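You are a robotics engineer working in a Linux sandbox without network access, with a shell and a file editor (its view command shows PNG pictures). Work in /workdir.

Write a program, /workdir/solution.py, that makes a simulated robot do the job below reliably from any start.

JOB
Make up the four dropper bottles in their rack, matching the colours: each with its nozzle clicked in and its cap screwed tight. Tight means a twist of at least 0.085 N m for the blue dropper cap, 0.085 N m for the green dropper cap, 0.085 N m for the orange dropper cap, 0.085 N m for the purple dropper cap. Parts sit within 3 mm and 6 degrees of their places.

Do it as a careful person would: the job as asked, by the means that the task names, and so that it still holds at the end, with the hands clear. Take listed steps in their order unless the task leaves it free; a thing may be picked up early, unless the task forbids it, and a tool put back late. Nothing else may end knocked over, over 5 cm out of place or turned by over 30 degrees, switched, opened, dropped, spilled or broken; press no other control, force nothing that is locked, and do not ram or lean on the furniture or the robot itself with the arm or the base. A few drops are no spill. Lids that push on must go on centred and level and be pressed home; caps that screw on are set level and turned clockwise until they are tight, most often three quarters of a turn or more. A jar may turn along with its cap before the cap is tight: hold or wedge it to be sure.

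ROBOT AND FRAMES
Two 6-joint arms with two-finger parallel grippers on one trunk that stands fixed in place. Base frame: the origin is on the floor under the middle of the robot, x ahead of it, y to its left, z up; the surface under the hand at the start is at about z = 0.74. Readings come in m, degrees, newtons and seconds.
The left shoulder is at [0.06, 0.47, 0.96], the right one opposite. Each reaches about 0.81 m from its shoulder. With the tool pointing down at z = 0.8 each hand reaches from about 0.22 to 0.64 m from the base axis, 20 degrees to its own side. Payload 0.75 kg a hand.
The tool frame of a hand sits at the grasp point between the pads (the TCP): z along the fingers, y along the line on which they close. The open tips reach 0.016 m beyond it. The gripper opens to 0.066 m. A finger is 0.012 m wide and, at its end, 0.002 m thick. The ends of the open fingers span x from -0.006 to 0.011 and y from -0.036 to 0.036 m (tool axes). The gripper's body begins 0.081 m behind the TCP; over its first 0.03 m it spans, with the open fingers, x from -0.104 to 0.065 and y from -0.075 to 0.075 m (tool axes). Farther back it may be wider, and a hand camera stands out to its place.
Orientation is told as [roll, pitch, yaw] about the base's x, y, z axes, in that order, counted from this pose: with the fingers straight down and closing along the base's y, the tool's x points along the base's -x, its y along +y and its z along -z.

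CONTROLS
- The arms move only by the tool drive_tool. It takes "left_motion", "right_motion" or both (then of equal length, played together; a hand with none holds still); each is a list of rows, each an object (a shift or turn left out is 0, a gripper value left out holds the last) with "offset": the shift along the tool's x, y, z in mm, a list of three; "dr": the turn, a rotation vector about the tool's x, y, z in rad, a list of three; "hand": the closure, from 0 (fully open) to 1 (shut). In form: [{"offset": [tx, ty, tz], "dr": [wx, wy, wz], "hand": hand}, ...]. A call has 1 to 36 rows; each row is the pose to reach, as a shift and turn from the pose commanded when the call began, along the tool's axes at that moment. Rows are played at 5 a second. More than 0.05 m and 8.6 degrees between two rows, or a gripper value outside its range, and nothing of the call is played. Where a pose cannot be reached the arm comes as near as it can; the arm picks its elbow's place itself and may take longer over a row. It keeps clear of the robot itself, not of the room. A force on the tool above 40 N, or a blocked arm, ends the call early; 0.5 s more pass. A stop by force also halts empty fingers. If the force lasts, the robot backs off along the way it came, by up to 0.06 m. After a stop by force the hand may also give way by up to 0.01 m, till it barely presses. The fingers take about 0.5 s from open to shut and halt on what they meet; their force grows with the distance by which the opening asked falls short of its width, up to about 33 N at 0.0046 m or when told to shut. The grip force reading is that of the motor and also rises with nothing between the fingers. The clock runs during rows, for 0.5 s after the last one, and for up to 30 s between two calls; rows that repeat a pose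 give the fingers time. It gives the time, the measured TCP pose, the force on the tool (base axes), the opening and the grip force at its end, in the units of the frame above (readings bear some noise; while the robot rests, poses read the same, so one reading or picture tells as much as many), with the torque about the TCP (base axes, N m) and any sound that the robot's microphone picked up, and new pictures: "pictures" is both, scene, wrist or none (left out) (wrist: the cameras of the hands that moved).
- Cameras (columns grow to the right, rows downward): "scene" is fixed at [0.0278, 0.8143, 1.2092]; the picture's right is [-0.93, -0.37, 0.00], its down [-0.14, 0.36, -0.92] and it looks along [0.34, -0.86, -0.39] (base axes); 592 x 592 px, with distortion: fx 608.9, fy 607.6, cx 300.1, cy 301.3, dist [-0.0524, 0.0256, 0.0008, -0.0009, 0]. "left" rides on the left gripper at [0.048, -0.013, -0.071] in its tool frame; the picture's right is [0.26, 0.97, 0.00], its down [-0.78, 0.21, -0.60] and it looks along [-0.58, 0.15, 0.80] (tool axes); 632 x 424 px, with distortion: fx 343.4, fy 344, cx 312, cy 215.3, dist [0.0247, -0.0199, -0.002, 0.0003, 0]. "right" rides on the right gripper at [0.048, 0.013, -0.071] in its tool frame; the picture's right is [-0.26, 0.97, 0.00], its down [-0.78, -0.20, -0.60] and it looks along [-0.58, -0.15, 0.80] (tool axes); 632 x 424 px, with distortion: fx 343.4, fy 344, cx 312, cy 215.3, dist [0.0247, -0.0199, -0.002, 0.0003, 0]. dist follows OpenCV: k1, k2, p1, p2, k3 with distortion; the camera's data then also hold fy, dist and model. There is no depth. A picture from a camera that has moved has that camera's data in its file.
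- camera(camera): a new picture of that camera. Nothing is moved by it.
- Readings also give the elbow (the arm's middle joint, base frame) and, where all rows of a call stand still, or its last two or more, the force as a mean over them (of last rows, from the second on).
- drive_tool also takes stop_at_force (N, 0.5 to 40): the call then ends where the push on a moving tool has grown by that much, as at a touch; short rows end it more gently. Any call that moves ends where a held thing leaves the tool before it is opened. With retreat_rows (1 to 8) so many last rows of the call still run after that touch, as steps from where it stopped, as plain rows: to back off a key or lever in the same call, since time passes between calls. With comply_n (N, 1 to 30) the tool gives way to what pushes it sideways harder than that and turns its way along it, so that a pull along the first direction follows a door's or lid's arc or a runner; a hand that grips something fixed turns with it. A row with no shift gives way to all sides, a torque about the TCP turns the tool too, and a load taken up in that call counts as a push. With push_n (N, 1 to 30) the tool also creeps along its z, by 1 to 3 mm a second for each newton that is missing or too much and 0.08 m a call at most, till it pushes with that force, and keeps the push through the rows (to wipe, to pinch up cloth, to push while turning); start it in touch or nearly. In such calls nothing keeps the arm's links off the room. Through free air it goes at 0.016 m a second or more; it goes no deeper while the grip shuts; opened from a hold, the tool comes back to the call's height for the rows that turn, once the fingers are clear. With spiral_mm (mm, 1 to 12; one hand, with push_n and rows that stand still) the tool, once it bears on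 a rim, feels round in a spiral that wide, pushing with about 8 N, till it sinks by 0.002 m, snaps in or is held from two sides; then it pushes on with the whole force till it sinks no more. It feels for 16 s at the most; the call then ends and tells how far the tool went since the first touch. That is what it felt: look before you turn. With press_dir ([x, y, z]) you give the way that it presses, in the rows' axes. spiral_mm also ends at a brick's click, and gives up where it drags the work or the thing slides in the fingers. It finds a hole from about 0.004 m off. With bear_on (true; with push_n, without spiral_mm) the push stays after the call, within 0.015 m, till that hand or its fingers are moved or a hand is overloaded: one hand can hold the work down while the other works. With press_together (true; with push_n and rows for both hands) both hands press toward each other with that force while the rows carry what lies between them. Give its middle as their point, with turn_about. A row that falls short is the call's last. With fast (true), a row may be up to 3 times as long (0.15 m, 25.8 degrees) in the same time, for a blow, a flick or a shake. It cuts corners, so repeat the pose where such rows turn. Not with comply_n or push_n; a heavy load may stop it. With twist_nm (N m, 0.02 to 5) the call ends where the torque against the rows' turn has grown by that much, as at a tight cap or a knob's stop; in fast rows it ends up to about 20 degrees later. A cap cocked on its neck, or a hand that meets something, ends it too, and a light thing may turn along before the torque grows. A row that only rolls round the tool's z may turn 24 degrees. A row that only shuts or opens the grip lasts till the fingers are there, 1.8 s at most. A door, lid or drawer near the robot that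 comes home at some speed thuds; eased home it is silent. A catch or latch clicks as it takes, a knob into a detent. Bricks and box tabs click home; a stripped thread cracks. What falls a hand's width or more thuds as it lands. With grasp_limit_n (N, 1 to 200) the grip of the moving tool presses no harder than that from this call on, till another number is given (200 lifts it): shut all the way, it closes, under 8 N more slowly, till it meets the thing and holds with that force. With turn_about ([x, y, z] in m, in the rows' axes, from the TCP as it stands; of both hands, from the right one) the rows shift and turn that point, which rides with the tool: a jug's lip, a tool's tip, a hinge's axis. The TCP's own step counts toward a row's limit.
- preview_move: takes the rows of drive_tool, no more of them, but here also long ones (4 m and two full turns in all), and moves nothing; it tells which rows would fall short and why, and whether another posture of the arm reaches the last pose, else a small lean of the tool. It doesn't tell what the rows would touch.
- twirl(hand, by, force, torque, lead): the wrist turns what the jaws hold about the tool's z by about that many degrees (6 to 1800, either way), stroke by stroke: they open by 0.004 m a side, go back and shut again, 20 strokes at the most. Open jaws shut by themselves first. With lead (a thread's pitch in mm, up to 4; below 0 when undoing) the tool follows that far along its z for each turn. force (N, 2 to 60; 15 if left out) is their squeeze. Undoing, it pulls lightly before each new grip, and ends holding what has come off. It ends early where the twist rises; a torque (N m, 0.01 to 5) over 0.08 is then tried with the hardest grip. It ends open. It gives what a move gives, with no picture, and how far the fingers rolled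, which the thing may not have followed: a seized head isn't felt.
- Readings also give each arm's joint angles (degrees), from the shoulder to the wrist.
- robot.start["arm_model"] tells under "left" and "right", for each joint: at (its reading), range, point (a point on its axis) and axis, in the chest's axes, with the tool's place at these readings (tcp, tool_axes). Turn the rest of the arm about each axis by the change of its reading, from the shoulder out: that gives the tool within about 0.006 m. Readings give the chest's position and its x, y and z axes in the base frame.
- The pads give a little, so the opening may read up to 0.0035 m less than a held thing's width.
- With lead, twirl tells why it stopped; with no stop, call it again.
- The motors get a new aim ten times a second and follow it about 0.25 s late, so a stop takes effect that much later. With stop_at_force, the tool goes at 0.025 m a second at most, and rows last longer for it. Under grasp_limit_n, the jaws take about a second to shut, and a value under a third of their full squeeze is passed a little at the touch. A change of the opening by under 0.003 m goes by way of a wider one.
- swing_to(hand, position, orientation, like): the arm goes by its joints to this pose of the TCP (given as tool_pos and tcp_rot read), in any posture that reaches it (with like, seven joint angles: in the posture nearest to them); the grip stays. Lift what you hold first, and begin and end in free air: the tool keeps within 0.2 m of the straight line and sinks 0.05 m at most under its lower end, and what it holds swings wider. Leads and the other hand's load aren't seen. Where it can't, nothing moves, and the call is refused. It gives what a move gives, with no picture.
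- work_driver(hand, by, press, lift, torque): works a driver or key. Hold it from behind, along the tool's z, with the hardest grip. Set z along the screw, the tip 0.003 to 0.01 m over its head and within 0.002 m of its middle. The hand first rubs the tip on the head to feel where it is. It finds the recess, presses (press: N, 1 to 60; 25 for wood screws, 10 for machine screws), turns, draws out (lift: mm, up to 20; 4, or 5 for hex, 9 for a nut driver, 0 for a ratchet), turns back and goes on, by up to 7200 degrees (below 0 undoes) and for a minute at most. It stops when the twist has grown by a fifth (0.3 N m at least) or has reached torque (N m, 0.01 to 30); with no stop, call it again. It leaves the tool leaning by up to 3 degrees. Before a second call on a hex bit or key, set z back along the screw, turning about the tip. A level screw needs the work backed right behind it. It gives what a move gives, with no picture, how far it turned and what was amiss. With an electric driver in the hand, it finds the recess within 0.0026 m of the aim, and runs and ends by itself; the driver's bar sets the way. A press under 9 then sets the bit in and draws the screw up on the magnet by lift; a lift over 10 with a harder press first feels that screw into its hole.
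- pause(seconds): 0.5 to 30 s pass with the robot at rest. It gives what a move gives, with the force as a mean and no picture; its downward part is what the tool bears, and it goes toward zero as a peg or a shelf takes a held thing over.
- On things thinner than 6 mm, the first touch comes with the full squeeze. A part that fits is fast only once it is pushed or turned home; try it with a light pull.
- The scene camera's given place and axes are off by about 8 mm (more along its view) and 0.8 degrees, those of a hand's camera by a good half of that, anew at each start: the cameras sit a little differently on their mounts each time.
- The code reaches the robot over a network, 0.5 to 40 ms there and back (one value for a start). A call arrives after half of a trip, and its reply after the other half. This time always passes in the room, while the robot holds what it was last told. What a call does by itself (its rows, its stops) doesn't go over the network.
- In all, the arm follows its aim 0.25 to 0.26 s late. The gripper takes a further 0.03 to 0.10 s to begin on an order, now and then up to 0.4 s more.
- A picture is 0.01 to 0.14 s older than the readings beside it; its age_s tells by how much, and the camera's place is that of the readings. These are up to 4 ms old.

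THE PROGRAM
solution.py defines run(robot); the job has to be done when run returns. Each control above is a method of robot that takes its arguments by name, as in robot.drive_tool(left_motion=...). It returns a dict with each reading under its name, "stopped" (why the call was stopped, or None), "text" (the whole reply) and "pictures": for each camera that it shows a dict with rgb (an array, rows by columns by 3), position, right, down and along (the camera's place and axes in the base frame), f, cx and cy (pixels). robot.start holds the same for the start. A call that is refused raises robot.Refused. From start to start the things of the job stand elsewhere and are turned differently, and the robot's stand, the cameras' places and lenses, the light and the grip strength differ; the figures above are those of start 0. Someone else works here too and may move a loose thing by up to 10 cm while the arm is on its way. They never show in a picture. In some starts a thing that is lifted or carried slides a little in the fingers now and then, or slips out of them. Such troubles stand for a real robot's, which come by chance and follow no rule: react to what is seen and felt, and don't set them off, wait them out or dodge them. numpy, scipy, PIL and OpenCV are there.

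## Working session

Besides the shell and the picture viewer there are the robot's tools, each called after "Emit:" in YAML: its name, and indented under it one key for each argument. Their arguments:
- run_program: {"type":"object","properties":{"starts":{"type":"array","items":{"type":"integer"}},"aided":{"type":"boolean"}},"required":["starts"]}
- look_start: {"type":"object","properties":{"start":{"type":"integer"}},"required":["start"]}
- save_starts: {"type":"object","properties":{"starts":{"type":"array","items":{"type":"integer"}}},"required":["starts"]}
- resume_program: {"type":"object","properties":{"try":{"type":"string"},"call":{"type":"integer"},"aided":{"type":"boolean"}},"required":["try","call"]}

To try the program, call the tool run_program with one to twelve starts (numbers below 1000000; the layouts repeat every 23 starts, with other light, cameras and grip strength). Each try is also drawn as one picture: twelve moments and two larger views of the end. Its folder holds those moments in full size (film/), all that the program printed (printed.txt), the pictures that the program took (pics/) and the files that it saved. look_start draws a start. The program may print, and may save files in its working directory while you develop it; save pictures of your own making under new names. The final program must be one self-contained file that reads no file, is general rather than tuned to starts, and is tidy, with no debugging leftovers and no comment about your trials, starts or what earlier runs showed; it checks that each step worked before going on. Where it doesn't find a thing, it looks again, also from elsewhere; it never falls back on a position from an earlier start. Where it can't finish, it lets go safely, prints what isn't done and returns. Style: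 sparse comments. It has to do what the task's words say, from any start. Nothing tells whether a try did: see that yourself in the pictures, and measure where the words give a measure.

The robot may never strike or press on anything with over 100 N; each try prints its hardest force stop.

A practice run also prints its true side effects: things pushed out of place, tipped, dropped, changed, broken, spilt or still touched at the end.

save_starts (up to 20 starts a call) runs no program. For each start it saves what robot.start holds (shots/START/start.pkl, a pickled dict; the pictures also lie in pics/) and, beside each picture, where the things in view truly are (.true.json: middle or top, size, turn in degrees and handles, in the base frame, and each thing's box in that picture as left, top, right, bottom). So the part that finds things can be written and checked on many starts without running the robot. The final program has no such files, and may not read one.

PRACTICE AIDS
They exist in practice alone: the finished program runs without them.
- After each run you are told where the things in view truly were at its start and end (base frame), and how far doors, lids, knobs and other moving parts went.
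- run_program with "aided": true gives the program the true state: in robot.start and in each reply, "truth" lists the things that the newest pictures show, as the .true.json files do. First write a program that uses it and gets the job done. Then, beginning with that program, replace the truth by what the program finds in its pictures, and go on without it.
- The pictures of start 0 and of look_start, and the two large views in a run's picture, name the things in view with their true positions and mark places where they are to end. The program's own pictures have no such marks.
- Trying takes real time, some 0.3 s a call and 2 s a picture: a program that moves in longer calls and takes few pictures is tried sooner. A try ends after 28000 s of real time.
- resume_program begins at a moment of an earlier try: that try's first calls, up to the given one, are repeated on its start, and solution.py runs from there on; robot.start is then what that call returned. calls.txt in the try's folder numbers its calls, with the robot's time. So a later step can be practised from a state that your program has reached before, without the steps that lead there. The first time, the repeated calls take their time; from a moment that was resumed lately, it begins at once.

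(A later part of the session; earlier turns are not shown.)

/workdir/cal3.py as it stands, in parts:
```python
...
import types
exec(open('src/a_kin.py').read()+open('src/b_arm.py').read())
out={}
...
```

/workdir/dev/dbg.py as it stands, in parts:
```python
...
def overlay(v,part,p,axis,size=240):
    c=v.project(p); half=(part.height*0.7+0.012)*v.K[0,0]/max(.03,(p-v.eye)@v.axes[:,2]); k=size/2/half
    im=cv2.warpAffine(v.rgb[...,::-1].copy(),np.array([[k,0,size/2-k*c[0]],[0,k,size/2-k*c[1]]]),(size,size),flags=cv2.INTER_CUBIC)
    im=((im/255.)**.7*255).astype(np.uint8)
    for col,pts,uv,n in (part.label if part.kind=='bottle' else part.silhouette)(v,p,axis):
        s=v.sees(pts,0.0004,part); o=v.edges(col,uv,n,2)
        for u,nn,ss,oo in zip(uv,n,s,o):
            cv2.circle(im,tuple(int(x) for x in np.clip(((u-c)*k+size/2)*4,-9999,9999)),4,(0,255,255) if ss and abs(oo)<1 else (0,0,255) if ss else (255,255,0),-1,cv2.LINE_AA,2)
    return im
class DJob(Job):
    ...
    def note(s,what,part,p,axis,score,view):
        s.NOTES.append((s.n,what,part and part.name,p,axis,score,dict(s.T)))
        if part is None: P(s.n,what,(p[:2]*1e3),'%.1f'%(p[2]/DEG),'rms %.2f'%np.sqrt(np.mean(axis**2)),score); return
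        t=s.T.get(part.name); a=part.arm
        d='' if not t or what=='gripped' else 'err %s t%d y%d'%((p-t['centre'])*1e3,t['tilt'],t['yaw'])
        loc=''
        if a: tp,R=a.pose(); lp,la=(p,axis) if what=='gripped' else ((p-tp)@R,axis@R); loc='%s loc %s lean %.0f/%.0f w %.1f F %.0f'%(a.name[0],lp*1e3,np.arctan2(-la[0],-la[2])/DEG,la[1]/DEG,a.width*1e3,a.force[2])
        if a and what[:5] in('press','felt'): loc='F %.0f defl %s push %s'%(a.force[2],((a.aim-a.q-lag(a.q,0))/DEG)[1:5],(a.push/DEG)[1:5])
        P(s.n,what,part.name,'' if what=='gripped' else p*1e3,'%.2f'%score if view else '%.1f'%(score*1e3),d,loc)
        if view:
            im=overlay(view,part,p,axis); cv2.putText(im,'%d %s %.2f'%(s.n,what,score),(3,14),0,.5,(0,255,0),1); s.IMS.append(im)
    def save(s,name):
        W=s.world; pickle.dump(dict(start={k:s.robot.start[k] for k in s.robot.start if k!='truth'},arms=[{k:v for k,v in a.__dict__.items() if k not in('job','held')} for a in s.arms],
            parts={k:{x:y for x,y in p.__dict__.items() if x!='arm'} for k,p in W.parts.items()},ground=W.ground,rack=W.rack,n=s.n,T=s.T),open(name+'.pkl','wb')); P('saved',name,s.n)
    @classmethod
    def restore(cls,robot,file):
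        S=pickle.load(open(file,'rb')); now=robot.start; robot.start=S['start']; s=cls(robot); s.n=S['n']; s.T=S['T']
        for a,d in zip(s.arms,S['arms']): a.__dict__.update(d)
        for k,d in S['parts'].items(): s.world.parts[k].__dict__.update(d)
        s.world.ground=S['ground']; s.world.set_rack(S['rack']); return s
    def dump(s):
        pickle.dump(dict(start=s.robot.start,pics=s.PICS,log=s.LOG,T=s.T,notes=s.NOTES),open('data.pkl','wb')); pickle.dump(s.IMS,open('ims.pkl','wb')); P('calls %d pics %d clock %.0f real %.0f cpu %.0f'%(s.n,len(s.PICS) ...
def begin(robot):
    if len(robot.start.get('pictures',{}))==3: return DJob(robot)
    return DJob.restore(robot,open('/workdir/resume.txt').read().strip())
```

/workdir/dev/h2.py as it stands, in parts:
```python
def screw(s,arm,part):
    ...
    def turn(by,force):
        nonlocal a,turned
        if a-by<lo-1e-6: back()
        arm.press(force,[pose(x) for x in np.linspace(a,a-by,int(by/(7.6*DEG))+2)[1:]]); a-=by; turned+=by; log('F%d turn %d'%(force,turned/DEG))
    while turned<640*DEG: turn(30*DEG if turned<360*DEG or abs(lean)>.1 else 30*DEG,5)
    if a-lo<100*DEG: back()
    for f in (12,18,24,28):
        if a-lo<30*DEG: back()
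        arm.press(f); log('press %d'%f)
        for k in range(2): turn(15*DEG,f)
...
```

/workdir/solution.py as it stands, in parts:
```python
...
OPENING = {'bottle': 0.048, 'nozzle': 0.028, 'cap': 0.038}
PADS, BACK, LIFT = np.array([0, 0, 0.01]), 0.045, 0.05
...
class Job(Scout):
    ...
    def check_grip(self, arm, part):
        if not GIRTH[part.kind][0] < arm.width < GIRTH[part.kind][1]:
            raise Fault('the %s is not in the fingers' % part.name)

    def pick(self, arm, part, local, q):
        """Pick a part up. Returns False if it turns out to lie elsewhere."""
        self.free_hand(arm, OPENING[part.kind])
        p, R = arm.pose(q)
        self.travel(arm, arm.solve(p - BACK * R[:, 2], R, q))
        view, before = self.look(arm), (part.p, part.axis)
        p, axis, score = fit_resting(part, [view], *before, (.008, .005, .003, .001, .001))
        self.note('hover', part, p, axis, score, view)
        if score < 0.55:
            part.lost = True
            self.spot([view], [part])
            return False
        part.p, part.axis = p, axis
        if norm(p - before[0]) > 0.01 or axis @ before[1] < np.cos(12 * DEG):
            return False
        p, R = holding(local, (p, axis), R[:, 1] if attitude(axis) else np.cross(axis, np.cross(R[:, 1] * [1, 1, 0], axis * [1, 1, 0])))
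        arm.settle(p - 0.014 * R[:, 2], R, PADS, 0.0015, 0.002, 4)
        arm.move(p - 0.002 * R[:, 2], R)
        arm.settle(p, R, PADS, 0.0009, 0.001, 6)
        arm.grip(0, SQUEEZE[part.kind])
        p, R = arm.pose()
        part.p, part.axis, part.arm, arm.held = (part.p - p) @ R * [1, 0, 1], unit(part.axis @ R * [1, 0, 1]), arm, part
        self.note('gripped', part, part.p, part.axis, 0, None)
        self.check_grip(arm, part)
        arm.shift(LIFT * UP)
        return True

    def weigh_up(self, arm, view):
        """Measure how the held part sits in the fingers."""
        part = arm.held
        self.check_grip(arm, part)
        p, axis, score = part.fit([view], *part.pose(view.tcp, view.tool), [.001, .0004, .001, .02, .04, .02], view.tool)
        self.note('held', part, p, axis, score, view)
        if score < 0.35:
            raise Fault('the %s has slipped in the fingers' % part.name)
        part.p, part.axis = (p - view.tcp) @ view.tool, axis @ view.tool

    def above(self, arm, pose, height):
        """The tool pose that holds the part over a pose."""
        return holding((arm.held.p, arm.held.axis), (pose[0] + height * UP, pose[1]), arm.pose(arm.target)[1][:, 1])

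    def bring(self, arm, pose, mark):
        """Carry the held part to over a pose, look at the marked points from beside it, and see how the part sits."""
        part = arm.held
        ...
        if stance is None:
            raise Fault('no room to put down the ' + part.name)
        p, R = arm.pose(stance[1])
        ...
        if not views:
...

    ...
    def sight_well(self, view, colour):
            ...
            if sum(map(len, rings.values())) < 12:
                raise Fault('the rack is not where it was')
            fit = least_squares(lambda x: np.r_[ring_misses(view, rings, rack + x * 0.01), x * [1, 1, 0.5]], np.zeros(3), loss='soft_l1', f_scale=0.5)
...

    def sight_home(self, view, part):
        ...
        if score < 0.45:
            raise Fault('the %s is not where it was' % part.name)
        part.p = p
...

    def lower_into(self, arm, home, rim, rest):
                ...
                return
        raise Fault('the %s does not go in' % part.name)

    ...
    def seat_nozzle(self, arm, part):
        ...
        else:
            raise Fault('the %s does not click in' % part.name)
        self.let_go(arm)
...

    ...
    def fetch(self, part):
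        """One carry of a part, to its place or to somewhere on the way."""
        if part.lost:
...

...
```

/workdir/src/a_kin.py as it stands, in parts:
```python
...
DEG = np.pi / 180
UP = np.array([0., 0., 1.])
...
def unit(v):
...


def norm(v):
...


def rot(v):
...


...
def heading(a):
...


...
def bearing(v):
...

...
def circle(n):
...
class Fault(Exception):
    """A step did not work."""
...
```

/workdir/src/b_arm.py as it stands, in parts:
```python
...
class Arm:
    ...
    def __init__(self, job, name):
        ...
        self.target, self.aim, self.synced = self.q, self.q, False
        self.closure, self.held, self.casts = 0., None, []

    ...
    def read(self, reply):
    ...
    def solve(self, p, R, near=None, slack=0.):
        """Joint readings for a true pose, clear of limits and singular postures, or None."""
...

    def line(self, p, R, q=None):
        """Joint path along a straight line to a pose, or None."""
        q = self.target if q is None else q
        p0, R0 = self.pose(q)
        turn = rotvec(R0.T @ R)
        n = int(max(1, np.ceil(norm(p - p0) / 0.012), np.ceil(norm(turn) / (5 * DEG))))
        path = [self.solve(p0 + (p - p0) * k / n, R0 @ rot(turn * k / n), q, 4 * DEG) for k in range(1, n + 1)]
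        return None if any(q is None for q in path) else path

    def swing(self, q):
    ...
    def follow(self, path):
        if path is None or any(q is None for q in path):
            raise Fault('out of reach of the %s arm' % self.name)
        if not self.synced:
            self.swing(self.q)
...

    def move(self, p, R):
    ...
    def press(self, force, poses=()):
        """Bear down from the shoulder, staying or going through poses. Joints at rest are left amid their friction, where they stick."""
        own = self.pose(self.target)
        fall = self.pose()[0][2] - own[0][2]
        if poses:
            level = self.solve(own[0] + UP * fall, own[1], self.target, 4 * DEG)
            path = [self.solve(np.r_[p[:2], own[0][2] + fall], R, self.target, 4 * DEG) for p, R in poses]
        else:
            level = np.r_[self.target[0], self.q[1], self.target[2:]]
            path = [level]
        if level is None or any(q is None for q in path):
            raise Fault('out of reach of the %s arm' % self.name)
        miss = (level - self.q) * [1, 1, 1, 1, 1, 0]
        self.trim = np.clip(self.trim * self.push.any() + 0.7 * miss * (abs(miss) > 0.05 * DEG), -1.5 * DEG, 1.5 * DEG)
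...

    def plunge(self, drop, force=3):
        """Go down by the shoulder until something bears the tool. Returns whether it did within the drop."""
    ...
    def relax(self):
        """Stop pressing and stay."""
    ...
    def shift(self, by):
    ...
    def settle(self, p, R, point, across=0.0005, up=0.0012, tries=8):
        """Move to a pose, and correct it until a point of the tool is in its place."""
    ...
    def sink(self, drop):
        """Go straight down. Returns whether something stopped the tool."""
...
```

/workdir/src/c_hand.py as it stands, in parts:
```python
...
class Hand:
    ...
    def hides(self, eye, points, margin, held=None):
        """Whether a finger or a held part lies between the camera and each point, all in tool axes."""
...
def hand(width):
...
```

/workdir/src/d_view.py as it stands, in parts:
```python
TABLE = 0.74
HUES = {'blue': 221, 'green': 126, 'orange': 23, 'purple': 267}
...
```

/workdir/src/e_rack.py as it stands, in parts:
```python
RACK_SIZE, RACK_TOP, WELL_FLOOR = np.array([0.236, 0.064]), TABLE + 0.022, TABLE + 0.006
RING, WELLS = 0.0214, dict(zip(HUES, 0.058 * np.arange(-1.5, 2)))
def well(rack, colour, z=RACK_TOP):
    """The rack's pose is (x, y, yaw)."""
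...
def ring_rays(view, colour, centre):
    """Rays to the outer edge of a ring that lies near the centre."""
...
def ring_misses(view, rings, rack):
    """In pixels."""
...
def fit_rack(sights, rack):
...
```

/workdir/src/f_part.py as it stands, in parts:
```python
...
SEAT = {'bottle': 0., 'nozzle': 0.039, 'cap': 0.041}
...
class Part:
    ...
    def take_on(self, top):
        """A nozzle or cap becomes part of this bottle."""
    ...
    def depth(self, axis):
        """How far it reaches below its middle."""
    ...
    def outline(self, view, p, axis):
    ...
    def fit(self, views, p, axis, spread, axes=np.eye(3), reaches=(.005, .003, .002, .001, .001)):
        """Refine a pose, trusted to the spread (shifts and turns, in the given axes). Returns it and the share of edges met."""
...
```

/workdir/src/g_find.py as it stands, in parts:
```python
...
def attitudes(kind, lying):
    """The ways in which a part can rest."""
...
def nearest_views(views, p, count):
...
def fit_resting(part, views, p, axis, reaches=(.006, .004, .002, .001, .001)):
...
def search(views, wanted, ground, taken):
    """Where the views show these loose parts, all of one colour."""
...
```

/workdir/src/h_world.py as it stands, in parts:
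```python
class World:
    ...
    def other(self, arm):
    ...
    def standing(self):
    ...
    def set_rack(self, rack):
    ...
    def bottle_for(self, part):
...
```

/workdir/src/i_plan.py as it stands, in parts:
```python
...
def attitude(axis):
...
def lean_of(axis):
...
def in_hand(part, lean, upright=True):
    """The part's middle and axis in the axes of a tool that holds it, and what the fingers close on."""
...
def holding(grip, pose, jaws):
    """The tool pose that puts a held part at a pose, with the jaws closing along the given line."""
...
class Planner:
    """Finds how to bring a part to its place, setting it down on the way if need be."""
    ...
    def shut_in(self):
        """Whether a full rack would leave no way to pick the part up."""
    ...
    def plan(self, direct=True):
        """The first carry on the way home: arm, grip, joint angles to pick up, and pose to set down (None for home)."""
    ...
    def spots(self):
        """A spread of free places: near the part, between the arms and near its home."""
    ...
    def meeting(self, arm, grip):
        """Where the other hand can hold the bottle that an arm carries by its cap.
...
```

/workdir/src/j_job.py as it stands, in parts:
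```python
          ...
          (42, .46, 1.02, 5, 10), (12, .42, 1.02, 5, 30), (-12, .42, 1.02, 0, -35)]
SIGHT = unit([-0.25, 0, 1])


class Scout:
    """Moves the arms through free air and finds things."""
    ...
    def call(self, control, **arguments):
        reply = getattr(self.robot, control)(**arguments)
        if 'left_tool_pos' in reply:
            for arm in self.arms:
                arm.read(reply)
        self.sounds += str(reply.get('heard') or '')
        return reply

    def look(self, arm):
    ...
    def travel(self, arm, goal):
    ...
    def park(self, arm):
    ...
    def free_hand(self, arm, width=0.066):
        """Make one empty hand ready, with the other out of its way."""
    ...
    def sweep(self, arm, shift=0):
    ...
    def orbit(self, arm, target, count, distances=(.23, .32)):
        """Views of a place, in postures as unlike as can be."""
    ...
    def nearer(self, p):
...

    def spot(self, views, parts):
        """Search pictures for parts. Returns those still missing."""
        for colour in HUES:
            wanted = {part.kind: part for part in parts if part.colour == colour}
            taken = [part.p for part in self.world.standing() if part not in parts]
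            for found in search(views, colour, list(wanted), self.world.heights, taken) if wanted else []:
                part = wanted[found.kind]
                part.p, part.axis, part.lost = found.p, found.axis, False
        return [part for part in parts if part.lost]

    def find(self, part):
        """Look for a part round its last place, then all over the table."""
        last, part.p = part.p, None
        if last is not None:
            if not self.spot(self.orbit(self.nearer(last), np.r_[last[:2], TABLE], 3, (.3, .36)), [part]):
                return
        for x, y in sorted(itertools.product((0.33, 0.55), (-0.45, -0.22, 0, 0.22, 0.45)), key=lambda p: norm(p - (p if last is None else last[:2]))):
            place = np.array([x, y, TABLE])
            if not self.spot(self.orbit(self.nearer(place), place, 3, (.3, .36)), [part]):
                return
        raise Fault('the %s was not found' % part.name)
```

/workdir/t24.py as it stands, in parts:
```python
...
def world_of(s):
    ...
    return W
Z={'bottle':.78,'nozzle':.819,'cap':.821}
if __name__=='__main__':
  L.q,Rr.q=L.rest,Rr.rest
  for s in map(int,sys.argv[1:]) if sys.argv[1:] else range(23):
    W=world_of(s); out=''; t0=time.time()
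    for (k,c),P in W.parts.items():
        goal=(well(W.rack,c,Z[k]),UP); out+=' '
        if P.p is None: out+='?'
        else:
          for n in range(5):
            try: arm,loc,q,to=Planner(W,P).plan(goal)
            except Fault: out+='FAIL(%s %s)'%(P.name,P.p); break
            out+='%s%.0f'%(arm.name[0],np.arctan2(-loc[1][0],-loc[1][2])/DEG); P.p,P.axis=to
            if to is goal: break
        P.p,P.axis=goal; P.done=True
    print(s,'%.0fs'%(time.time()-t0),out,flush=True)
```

```bash
cd /workdir; python - <<'E'
s=open('src/j_job.py').read()
s=s.replace('''        reply = getattr(self.robot, control)(**arguments)
''','''        try:
            reply = getattr(self.robot, control)(**arguments)
        except self.robot.Refused as refusal:
            raise Fault('a move was refused: %s' % refusal)
''')
a=s.index("    def spot(self, views, parts):")
s=s[:a]+'''    def spot(self, views, parts):
        """Search pictures for lost parts. Returns those still missing."""
        for colour in HUES:
            wanted = [part for part in parts if part.colour == colour]
            taken = [part.p for part in self.world.standing() if part not in parts]
            for part, pose in search(views, wanted, self.world.heights, taken).items() if wanted else []:
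                (part.p, part.axis), part.lost = pose, False
        return [part for part in parts if part.lost]

    def find(self, part):
        """Look for a part round its last place, then all over the table."""
        places = [np.array([x, y, TABLE]) for x in (0.33, 0.55) for y in (0, 0.22, -0.22, 0.45, -0.45)]
        if part.p is not None:
            last = np.r_[part.p[:2], TABLE]
            places = [last] + sorted(places, key=lambda p: norm(p - last))
        for place in places:
            if not self.spot(self.orbit(self.nearer(place), place, 4, (.3, .36)), [part]):
                return
        part.p = None
        raise Fault('the %s was not found' % part.name)

    def take_stock(self):
        """Look at the rack again, and at what stands in it."""
        world = self.world
        place = np.r_[world.rack[:2], RACK_TOP]
        views = self.orbit(self.nearer(place), place, 4)
        rack, sights = sight_rack(views, 0.015)
        if len(sights) < 2:
            views += self.sweep(self.arms[0]) + self.sweep(self.arms[1])
            rack, sights = sight_rack(views, 0.015)
        if not sights:
            raise Fault('the rack was not found')
        world.set_rack(fit_rack(sights, rack))
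        for part in world.parts.values():
            bottle = world.bottle_for(part)
            if part is bottle and (part.placed or part.lost):
                places = [world.home(part, colour) for colour in HUES]
            elif part.lost and bottle.placed:
                places = [world.home(part) + REST[part.kind] * UP]
            else:
                continue
            p, _, score = max((part.fit(nearest_views(views, p, 4), p, UP, [.002, .002, .0012, .01, .01, .01]) for p in places), key=lambda f: f[2])
            self.note('stock', part, p, UP, score, None)
            if score > 0.45:
                part.p, part.axis = p, UP
            part.lost, part.placed = score <= 0.45, score > 0.45 and part is bottle and norm(p - world.home(part)) < 0.005
        self.spot(views, [part for part in world.parts.values() if part.lost])

    def note(self, *what):
        pass
'''
s=s.replace("SIGHT = unit([-0.25, 0, 1])\n","SIGHT = unit([-0.25, 0, 1])\n# Height over its home at which a part stands on the rim that it has to pass, and at which it rests once past it.\nRIM, REST = {'bottle': 0.016, 'nozzle': 0.007, 'cap': 0.013}, {'bottle': 0., 'nozzle': 0.0045, 'cap': 0.003}\n")
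open('src/j_job.py','w').write(s)
s=open('src/b_arm.py').read()
s=s.replace("self.closure, self.held, self.casts = 0., None, []","self.closure, self.held, self.handle, self.casts = 0., None, None, []")
s=s.replace('''    def line(self, p, R, q=None):
        """Joint path along a straight line to a pose, or None."""
        q = self.target if q is None else q
        p0, R0 = self.pose(q)
''','''    def through(self, poses):
        """Joint path from the present target through poses that lie close together."""
        path = [self.solve(p, R, self.target, 4 * DEG) for p, R in poses]
        if any(q is None for q in path):
            raise Fault('out of reach of the %s arm' % self.name)
        return path

    def line(self, p, R):
        p0, R0 = self.pose(self.target)
''')
s=s.replace('''        path = [self.solve(p0 + (p - p0) * k / n, R0 @ rot(turn * k / n), q, 4 * DEG) for k in range(1, n + 1)]
        return None if any(q is None for q in path) else path
''','''        return self.through((p0 + (p - p0) * k / n, R0 @ rot(turn * k / n)) for k in range(1, n + 1))
''')
s=s.replace('''        if path is None or any(q is None for q in path):
            raise Fault('out of reach of the %s arm' % self.name)
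        if not self.synced:''','''        if not self.synced:''')
a=s.index("        own = self.pose(self.target)\n"); b=s.index("        miss = (level - self.q)")
s=s[:a]+'''        if poses:
            z = self.pose()[0][2]
            level, *path = self.through((np.r_[p[:2], z], R) for p, R in [self.pose(self.target)] + poses)
        else:
            level, *path = [np.r_[self.target[0], self.q[1], self.target[2:]]] * 2
'''+s[b:]
open('src/b_arm.py','w').write(s)
E
cat > src/k_work.py <<'E'


SQUEEZE = {'bottle': 24, 'nozzle': 28, 'cap': 24}
GIRTH = {'bottle': (0.025, 0.033), 'nozzle': (0.007, 0.016), 'cap': (0.0165, 0.024)}


class Handler(Scout):
    """Picks parts up and puts them down."""

    def holds(self, arm):
        return arm.handle is not None and GIRTH[arm.handle][0] < arm.width < GIRTH[arm.handle][1]

    def check_grip(self, arm, part):
        if not self.holds(arm):
            raise Fault('the %s is not in the fingers' % part.name)

    def hover(self, arm, q):
        """The view from just short of a grip."""
        p, R = arm.pose(q)
        self.travel(arm, arm.solve(p - BACK * R[:, 2], R, q, 4 * DEG))
        return self.look(arm)

    def close_on(self, arm, part, grip, pose):
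        jaws = arm.pose(arm.target)[1][:, 1]
        if attitude(pose[1]) == 0:
            jaws = np.cross(pose[1], UP) * np.sign(np.cross(pose[1], UP) @ jaws)
        p, R = holding(grip, pose, jaws)
        arm.settle(p - 0.014 * R[:, 2], R, PADS, 0.0015, 0.002, 4)
        arm.move(p - 0.002 * R[:, 2], R)
        arm.settle(p, R, PADS, 0.0009, 0.001, 6)
        arm.handle = grip.handle
        arm.grip(0, SQUEEZE[grip.handle])
        self.check_grip(arm, part)

    def entrust(self, arm, part, pose):
        """From now on the part rides with this hand."""
        p, R = arm.pose()
        if part.arm:
            part.arm.held = None
        part.p, part.axis, part.arm, arm.held = (pose[0] - p) @ R * [1, 0, 1], unit(pose[1] @ R * [1, 0, 1]), arm, part
        part.placed = False
        self.note('gripped', part, part.p, part.axis, 0, None)

    def release(self, arm):
        part, width = arm.held, OPENING[arm.handle]
        if part:
            part.p, part.axis = part.pose()
            part.arm = arm.held = None
        arm.relax()
        arm.grip(width)
        arm.handle = None
        arm.shift(-BACK * arm.pose()[1][:, 2])

    def pick(self, arm, part, grip, q):
        """Pick a part up. Returns False if it turns out to lie elsewhere."""
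        self.free_hand(arm, OPENING[grip.handle])
        view, before = self.hover(arm, q), part.pose()
        p, axis, score = fit_resting(part, [view], *before, (.008, .005, .003, .001, .001))
        self.note('hover', part, p, axis, score, view)
        if score < 0.55:
            if part.placed:
                raise Fault('the %s is not where it was' % part.name)
            part.lost = True
            self.spot([view], [part])
            return False
        part.p, part.axis = p, axis
        if norm(p - before[0]) > 0.01 or axis @ before[1] < np.cos(12 * DEG):
            return False
        self.close_on(arm, part, grip, (p, axis))
        self.entrust(arm, part, (p, axis))
        arm.shift(LIFT * UP)
        return True

    def weigh_up(self, arm, view):
        """Measure how the held part sits in the fingers."""
        part = arm.held
        self.check_grip(arm, part)
        pose = part.pose(view.tcp, view.tool)
        p, axis, score = part.fit([view], *pose, [.001, .0004, .001, .02, .04, .02], view.tool)
        self.note('held', part, p, axis, score, view)
        if score < 0.35:
            raise Fault('the %s has slipped in the fingers' % part.name)
        part.p, part.axis = (p - view.tcp) @ view.tool, axis @ view.tool

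    def above(self, arm, pose, height):
        """The tool pose that holds the part over a pose."""
        return holding((arm.held.p, arm.held.axis), (pose[0] + height * UP, pose[1]), arm.pose(arm.target)[1][:, 1])

    def bring(self, arm, pose, mark):
        """Carry the held part to over a pose, look at the marked points from beside it, and see how the part sits."""
        part = arm.held
        stance = Planner(self.world, part).stance(arm, Grip(part.p, part.axis, arm.handle), pose)
        if stance is None:
            raise Fault('no room to put down the ' + part.name)
        p, R = arm.pose(stance[1])
        gap, views = self.world.room(arm), []
        for up, back, aside in itertools.product((0.025, 0.035, 0.05, 0.065), (0, 0.012, 0.025, 0.04, 0.055), (0, -0.02, 0.02)):
            at = p + up * UP - back * np.cross(UP, R[:, 1]) + aside * R[:, 1]
            q, local = arm.solve(at, R, stance[1], 2 * DEG), (mark - at) @ R
            if q is not None and gap(q) > 0.006:
                sight = (local - arm.cam_p) @ arm.cam_R
                seen = ~hand(arm.width).hides(arm.cam_p, local, 0.002, part) & (abs(sight[:, :2]) < sight[:, 2:] * [0.8, 0.55]).all(1)
                views.append((seen.mean() - 4 * norm(at - p), q))
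        if not views:
            raise Fault('no room to put down the ' + part.name)
        self.travel(arm, max(views, key=lambda view: view[0])[1])
        view = self.look(arm)
        self.weigh_up(arm, view)
        return view

    def go_over(self, arm, pose, height):
        """Bring the held part to a height over a pose, crossing high up."""
        part = arm.held
        arm.move(*self.above(arm, pose, max(height + 0.008, part.pose()[0][2] - pose[0][2] - 0.003)))
        arm.settle(*self.above(arm, pose, height), part.p - part.axis * part.height / 2)

    def set_down(self, arm, pose):
        part = arm.held
        self.bring(arm, pose, pose[0][None])
        self.go_over(arm, pose, 0.004)
        arm.plunge(0.01)
        self.release(arm)
        part.p, part.axis = np.r_[part.p[:2], pose[0][2]], pose[1]

    def put_away(self, arm):
        """Set the held part down on the nearest free spot."""
        part = arm.held
        planner = Planner(self.world, part)
        for axis, spot in itertools.product([UP] + attitudes(part.kind, True), planner.spots()):
            pose = spot + UP * part.depth(axis), axis
            if planner.stance(arm, Grip(part.p, part.axis, arm.handle), pose):
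                return self.set_down(arm, pose)
        raise Fault('no room to put down the ' + part.name)


# Roll joint's give, in N m per radian, and the twist to aim for: about twice what is asked.
ROLL_STIFFNESS, TIGHT = 8., 0.18


class Job(Handler):
    """Makes up the bottles."""

    def sight_rack(self, view):
        rack = self.world.rack
        for _ in range(2):
            rings = {colour: ring_rays(view, colour, well(rack, colour)) for colour in HUES}
            if sum(map(len, rings.values())) < 12:
                raise Fault('the rack is not where it was')
            rack = fit_rack([(view, rings)], rack)
        self.note('rack', None, rack, ring_misses(view, rings, rack), [len(r) for r in rings.values()], view)
        self.world.set_rack(rack)

    def sight_bottle(self, view, bottle):
        """Measure a bottle that stands in its well."""
        home = self.world.home(bottle)
        p, axis, score = bottle.fit([view], np.r_[bottle.p[:2], home[2]], UP, [.005, .005, .0012, .01, .01, .01])
        self.note('home', bottle, p, axis, score, view)
        if score < 0.45 or norm(p - home) > 0.007:
            raise Fault('the %s is not in its well' % bottle.name)
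        bottle.p, bottle.axis = p, UP

    def lower_into(self, arm, home):
        """Lower the held part past its rim to where it rests, feeling round for the opening if need be."""
        part = arm.held
        rim, rest = RIM[part.kind], REST[part.kind]
        reach = (home - arm.shoulder) * [1, 1, 0]
        slant = (arm.shoulder[2] - home[2]) * reach / (reach @ reach)
        self.go_over(arm, (home + slant * (0.005 if part.kind == 'nozzle' else 0.001), UP), rim + 0.0035)
        (p, R), height = arm.pose(), np.inf
        over = lambda: part.pose()[0][2] - home[2]
        self.note('over', part, *part.pose(), over(), None)
        for ways in [[]] + [radius * arc for radius in (0.0015, 0.003, 0.0045) for arc in np.split(circle(12), 4)]:
            if len(ways):
                arm.press(3, [(p + way, R) for way in ways])
            if rest + 0.007 < over() < height - 0.002:
                arm.relax()
                arm.sink(over() - rest - 0.004)
            arm.plunge(0.01)
            height = over()
            self.note('felt', part, *part.pose(), height, None)
            if height < 0.6 * rim + 0.4 * rest:
                return
        raise Fault('the %s does not go in' % part.name)

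    def seat_bottle(self, arm, bottle):
        if bottle.capped and not bottle.tight:
            self.tighten(arm, bottle)
        self.sight_rack(self.bring(arm, (self.world.home(bottle), UP), well(self.world.rack, bottle.colour) + RING * circle(12)))
        self.lower_into(arm, self.world.home(bottle))
        self.release(arm)
        self.sight_bottle(self.look(arm), bottle)
        bottle.placed = True

    def bring_to_bottle(self, arm, part, heights):
        """Lower a nozzle or cap onto its bottle, sighting the bottle at these heights over its middle."""
        bottle = self.world.bottle_for(part)
        mark = np.vstack([bottle.p + UP * z + 0.008 * circle(8) for z in heights])
        self.sight_bottle(self.bring(arm, (bottle.p + UP * SEAT[part.kind], UP), mark), bottle)
        self.lower_into(arm, bottle.p + UP * SEAT[part.kind])
        return bottle

    def seat_nozzle(self, arm, nozzle):
        self.sounds = ''
        try:
            self.bring_to_bottle(arm, nozzle, [0.034])
            for force in range(6, 25, 2):
                if 'snap' not in self.sounds:
                    arm.press(force)
                    self.note('press %d' % force, nozzle, *nozzle.pose(), nozzle.pose()[0][2] - self.world.bottle_for(nozzle).p[2] - SEAT['nozzle'], None)
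        finally:
            if 'snap' in self.sounds:
                self.world.bottle_for(nozzle).take_on(nozzle)
        if not nozzle.placed:
            raise Fault('the %s does not click in' % nozzle.name)
        self.release(arm)
        self.sight_bottle(self.look(arm), self.world.bottle_for(nozzle))

    def seat_cap(self, arm, cap):
        """Set a cap on and run it down its thread, stroke by stroke."""
        bottle = self.bring_to_bottle(arm, cap, [0.035, 0.05])
        middle, jaws = cap.pose()[0] - 0.001 * UP, bearing(arm.pose()[1][:, 1])
        grip = cap.p * [1, 0, 1], unit(cap.axis * [1, 0, 1]) if abs(lean_of(cap.axis)) > 3 * DEG else -UP
        room = self.world.room(arm, 0.032, [part for part in self.world.standing() if part is not bottle])
        step, spans = 7.5 * DEG, []
        pose = lambda k: holding(grip, (middle, UP), heading(jaws + k * step))
        for way in (-1, 1):
            k, before = 0, arm.q
            while (q := arm.solve(*pose(k + way), before)) is not None and room(q) > 0.003 and abs(q - before).max() < 20 * DEG:
                k, before = k + way, q
            spans.append(k)
        if spans[1] - spans[0] < 3:
            raise Fault('no room to turn the ' + cap.name)
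        bottle.take_on(cap)
        k = 0
        for _ in range(int(min(460 * DEG / step, 8 * (spans[1] - spans[0])) / 4)):
            if k == spans[0]:
                arm.relax()
                arm.grip(0.032)
                arm.follow(arm.through(map(pose, range(k, spans[1] + 1))))
                k = spans[1]
                arm.settle(*pose(k), grip[0], 0.001, 0.0015, 5)
                arm.grip(0, SQUEEZE['cap'])
            self.check_grip(arm, cap)
            stop = max(k - 4, spans[0])
            arm.press(4, [pose(j) for j in range(k - 1, stop - 1, -1)])
            k = stop
            self.note('turn', cap, arm.pose()[0] + arm.pose()[1] @ grip[0], UP, 0, None)
        self.release(arm)
        self.sight_bottle(self.look(arm), bottle)

    def join_in(self, arm, bottle, grip, q):
        """Grip a bottle that the other hand holds. Returns its pose as this arm sees it."""
        view = self.hover(arm, q)
        p, axis, score = bottle.fit([view], *bottle.pose(), [.005] * 3 + [.04] * 3, reaches=(.01, .006, .003, .001, .001))
        self.note('join', bottle, p, axis, score, view)
        self.check_grip(bottle.arm, bottle)
        if score < 0.4:
            raise Fault('the %s is not seen in the other hand' % bottle.name)
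        self.close_on(arm, bottle, grip, (p, axis))
        return p, axis

    def tighten(self, arm, bottle):
        """A bottle spins in its well, so the other hand holds it beside the rack for the last twist."""
        holder, lean = self.world.other(arm), round(lean_of(bottle.axis) / DEG)
        there, side, to_hold, to_twist = Planner(self.world, bottle).meeting(arm, in_hand(bottle, lean))
        self.travel(arm, there)
        self.weigh_up(arm, self.look(arm))
        holder.grip(OPENING['bottle'])
        self.entrust(holder, bottle, self.join_in(holder, bottle, side, to_hold))
        self.release(arm)
        pose = self.join_in(arm, bottle, in_hand(bottle, 0), to_twist)
        self.twist(arm, bottle)
        self.release(arm)
        self.entrust(arm, bottle, self.join_in(arm, bottle, in_hand(bottle, lean), there))
        self.release(holder)
        self.park(holder)

    def twist(self, arm, bottle):
        """Roll the hand clockwise until it feels the cap tight, or the pads slip under nearly as much twist."""
        start, roll = arm.target, np.eye(6)[5] * 6 * DEG
        for _ in range(8):
            loads = []
            for k in range(1, 17):
                arm.follow([start + k * roll])
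                loads.append(arm.torque @ arm.pose()[1][:, 2])
                self.note('twist', bottle, arm.torque @ arm.pose()[1][:, 2], (arm.target[5] - arm.q[5]) / DEG, 0, None)
                if k == 16:
                    bottle.tight = True
                    return
            arm.relax()
            arm.grip(0.032)
            arm.follow([start])
            arm.grip(0, SQUEEZE['cap'])
            self.check_grip(arm, bottle)
        raise Fault('the %s does not get tight' % bottle.top.name)

    def fetch(self, part, direct=True):
        """One carry of a part, to its place or to somewhere on the way."""
        if part.lost:
            self.find(part)
        arm, grip, q, pose = Planner(self.world, part).plan(direct)
        if self.pick(arm, part, grip, q):
            if pose is None:
                getattr(self, 'seat_' + part.kind)(arm, part)
            else:
                self.set_down(arm, pose)

    def next_steps(self):
        """The parts to work on, best first. Far wells go first, since the hand leans over the nearer ones."""
        world, steps = self.world, []
        for bottle in world.bottles:
            stage = 0 if not bottle.placed else 1 if not bottle.top else 2 if not bottle.capped else 3 if not bottle.tight else 4
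            if stage < 4:
                part = world.parts[('bottle', 'nozzle', 'cap', 'bottle')[stage], bottle.colour]
                home = world.home(part)
                steps.append(((part.faults, stage, -norm(home - self.nearer(home if part.lost else part.p).shoulder)), part))
        return [part for _, part in sorted(steps, key=lambda step: step[0])]
E
python - <<'E'
s=open('/workdir/dev/dbg.py').read()
s=s.replace("(part.label if part.kind=='bottle' else part.silhouette)(v,p,axis)","part.outline(v,p,axis)")
s=s.replace("half=(part.height*0.7+0.012)","half=(part.height*0.7+0.012+0.01*bool(part.top))")
s=s.replace("        t=s.T.get(part.name); a=part.arm\n","""        if what in('twist','turn'):
            c,b=s.T[part.colour+' cap'],s.T[part.colour+' bottle']
            P(s.n,what,'rel %d bot y%d t%d'%((c['yaw']-b['yaw']+180)%360-180,b['yaw'],b['tilt']),'dz %.0f'%((c['centre'][2]-b['centre'][2])*1e3),'T %.2f lag %.2f'%(p,axis) if what=='twist' else p*1e3); return
        t=s.T.get(part.name); a=part.arm
""")
s=s.replace("'%.2f'%score if view else","'%.2f'%score if view or what=='stock' else")
s=s.replace("parts={k:{x:y for x,y in p.__dict__.items() if x!='arm'} for k,p in W.parts.items()}","parts={k:{x:(y.kind if x=='top' and y else y) for x,y in p.__dict__.items() if x!='arm'} for k,p in W.parts.items()}")
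s=s.replace("        for k,d in S['parts'].items(): s.world.parts[k].__dict__.update(d)\n","""        for k,d in S['parts'].items():
            p=s.world.parts[k]; p.__dict__.update({x:y for x,y in d.items() if x in('p','axis','lost','placed','tight','faults')})
            if d.get('top'): p.top=s.world.parts[d['top'],k[1]]
            if d.get('done') and k[0]=='bottle': p.placed=True
            elif d.get('done'): s.world.parts['bottle',k[1]].take_on(p)
""")
open('/workdir/dev/dbg.py','w').write(s)
s=open('/workdir/off.py').read()
s=s.replace("(part.label if part.kind=='bottle' else part.silhouette)(v,p,axis)","part.outline(v,p,axis)")
open('/workdir/off.py','w').write(s)
s=open('/workdir/t24.py').read()
a=s.index("Z={'bottle'")
s=s[:a]+'''if __name__=='__main__':
  L.q,Rr.q=L.rest,Rr.rest
  for s in map(int,sys.argv[1:]) if sys.argv[1:] else range(23):
    W=world_of(s); out=''; t0=time.time()
    def go(P,direct=True):
        global out
        for n in range(5 if direct else 1):
            try: arm,g,q,to=Planner(W,P).plan(direct)
            except Fault: out+='FAIL(%s %s)'%(P.name,P.p); return None,None
            out+='%s%.0f'%(arm.name[0],lean_of(g.axis)/DEG)
            if to is None: return arm,g
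            P.p,P.axis=to
    for P in W.parts.values():
        if P.kind!='bottle' and P.p is not None and Planner(W,P).shut_in(): out+=' move %s:'%P.name; go(P,False)
    for (k,c),P in W.parts.items():
        out+=' '
        if P.p is None: out+='?'
        else: go(P)
        P.p,P.axis=W.home(P),UP
        if k!='bottle': W.bottle_for(P).take_on(P)
    out+=' |'
    for b in W.bottles:
        out+=' '; arm,g=go(b)
        try: m=Planner(W,b).meeting(arm,g); out+='@%s'%','.join('%.0f'%(x*100) for x in W.other(arm).pose(m[2])[0])
        except Fault: out+='NOMEET'
    print(s,'%.0fs'%(time.time()-t0),out,flush=True)
'''
open('/workdir/t24.py','w').write(s)
E
(timeout 570 python t24.py 0 1 2 3 4 5 6 7 8 9 10 11 > v/a.txt 2>&1 &  timeout 570 python t24.py 12 13 14 15 16 17 18 19 20 21 22 > v/b.txt 2>&1; wait); cat v/a.txt v/b.txt
```

```text
0 4s  l0 l0 l6 l18 l6 l0 r6 r6 r-35 r18 r6 r12 | l0@32,4,85 l0@32,4,85 r6@38,-10,85 r0@32,-4,85
1 4s  l6 l0 l0 l6 r45 r35 r24 r18 r35 l12 l18 r18 | l6@38,4,85 l0@32,4,85 l0@32,4,85 l0@32,4,85
2 6s  l12 l18 l18 l24 r0l18 r45 r12 r0 r0l18 r35 r12 r0 | l18@38,10,85 l18@38,10,85 r12@32,-4,85 r0@32,-4,85
3 8s  l0 l6 l24 l0r45 r6l0 r0l12 r45 r45 r0l6 ? l24 r12r45 | l0@32,4,85 l12@32,4,85 l24@38,10,85 r45@44,-10,91
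4 5s  l0 l0 l6 l18 l35 l6 l18 r24 r0l0 l0 r18 r6 | l0@32,4,85 l0@32,4,85 l6@38,4,85 r6@38,-4,85
5 3s  l12 l6 l0 l0 r35 r18 r6 r12 l35 r35 r6 r0 | l18@32,4,85 r18@32,-10,85 l6@32,4,85 l0@32,4,85
6 9s  r24 r0 l45 r6 r0 r0 r0 r115r59r0 r0 r0 r0 r0 | r0@32,-4,85 r0@32,-4,85 r0@32,-4,85 r0@32,-4,85
7 3s  l0 l0 l6 l12 r24 r18 l12 l12 r18 l45 r18 r18 | l0@32,4,85 l0@32,4,85 l0@32,4,85 l12@32,4,85
8 15s  move green nozzle:FAIL(green nozzle [ 0.41 -0.31  0.75]) l0 l0 l0 l6 r6l0 FAIL(green nozzle [ 0.41 -0.31  0.75]) l6 l12 r0l0 r18l0 r24 l12 | l0@32,4,85 l0@32,4,85 l0@32,4,85 r12@32,-4,85
9 5s  l0 l0 l0 l0 l12 r12 l0 l12 r6 l0 r24 r0l0 | l0@32,4,85 l0@38,4,85 l0@38,4,85 l0@38,4,85
10 5s  l0 l6 l24 l0r18 r18 r18 l24 r18 r18 r18 r18 r18 | l0@32,4,85 l6@32,4,85 r18@38,-10,85 r18@38,-10,85
11 12s  move green nozzle:FAIL(green nozzle [ 0.42 -0.04  0.75]) l0 l0 l0 l6 l6 FAIL(green nozzle [ 0.42 -0.04  0.75]) l0 l6 l0 l0 r18 r6 | l0@32,4,85 l0@32,4,85 l0@32,4,85 l6@38,4,85
12 8s  l0 l0 l0 l0 l0 l12 l24 l0 r0l0 r35l0 l0 r6l0 | l0@32,4,85 l0@32,4,85 l0@32,4,85 l0@32,4,85
13 7s  l0 l0 l0 l0 l0 r18l0 l0 l0 r0l0 r0l0 l6 l12 | l0@32,4,85 l0@32,4,85 l0@32,4,85 l0@32,4,85
14 4s  l0 l0 l0 l0 r24 r35 r45 r6l0 r24 l0 l35 l12 | l0@32,4,85 l0@32,4,85 l0@32,4,85 l0@32,4,85
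15 3s  l24 l12 l0 l0 r6 l45 r12 r12 r6 r18 r12 r0 | r6@32,-4,85 r6@32,-4,85 l0@32,-2,85 l0@32,4,85
16 3s  l0 l0 l12 l35 r24 r35 l35 r45 l18 r24 l12 r45 | l0@32,4,85 l0@32,4,85 l12@32,4,85 r45@44,-10,91
17 12s  move blue nozzle:l35 move green cap:r35 l0 l0 l12 l18 l0 l0 r24 r12 r135r59l0 l0 r24 r24 | l0@32,4,85 l0@32,4,85 l12@32,4,85 r12@32,-4,85
18 5s  l0 l0 l0 l0 l35 l6 r18 l6 r0l0 l0 r18 r6 | l0@32,4,85 l0@32,4,85 l0@32,4,85 l6@38,4,85
19 3s  l6 l0 l0 l0 r0 r6 r18 r35 r0 r6 r18 r35 | r0@32,-4,85 r6@32,-4,85 l0@32,10,85 l0@32,10,85
20 14s  l0r24 r18 l24 l12 r35 r90r59r12 r6 r0 r-135r59r24 l45 l24 r0 | r24@32,-4,85 r12@32,-4,85 r0@32,-4,85 r0@32,-4,85
21 12s  move blue nozzle:FAIL(blue nozzle [ 0.55 -0.39  0.75]) l18 l12 r12 l18r0 FAIL(blue nozzle [ 0.55 -0.39  0.75]) r12 r0 r0 r-20 r12 r0 r0 | l0@32,4,85 l12@32,4,85 r0@32,-4,85 r0@32,-4,85
22 4s  l0 l0 l6 l24 r24 r12 r0 r0 r24 r12 r0 l24 | l0@32,4,85 l0@32,4,85 r0@32,-4,85 r0@32,-4,85
```

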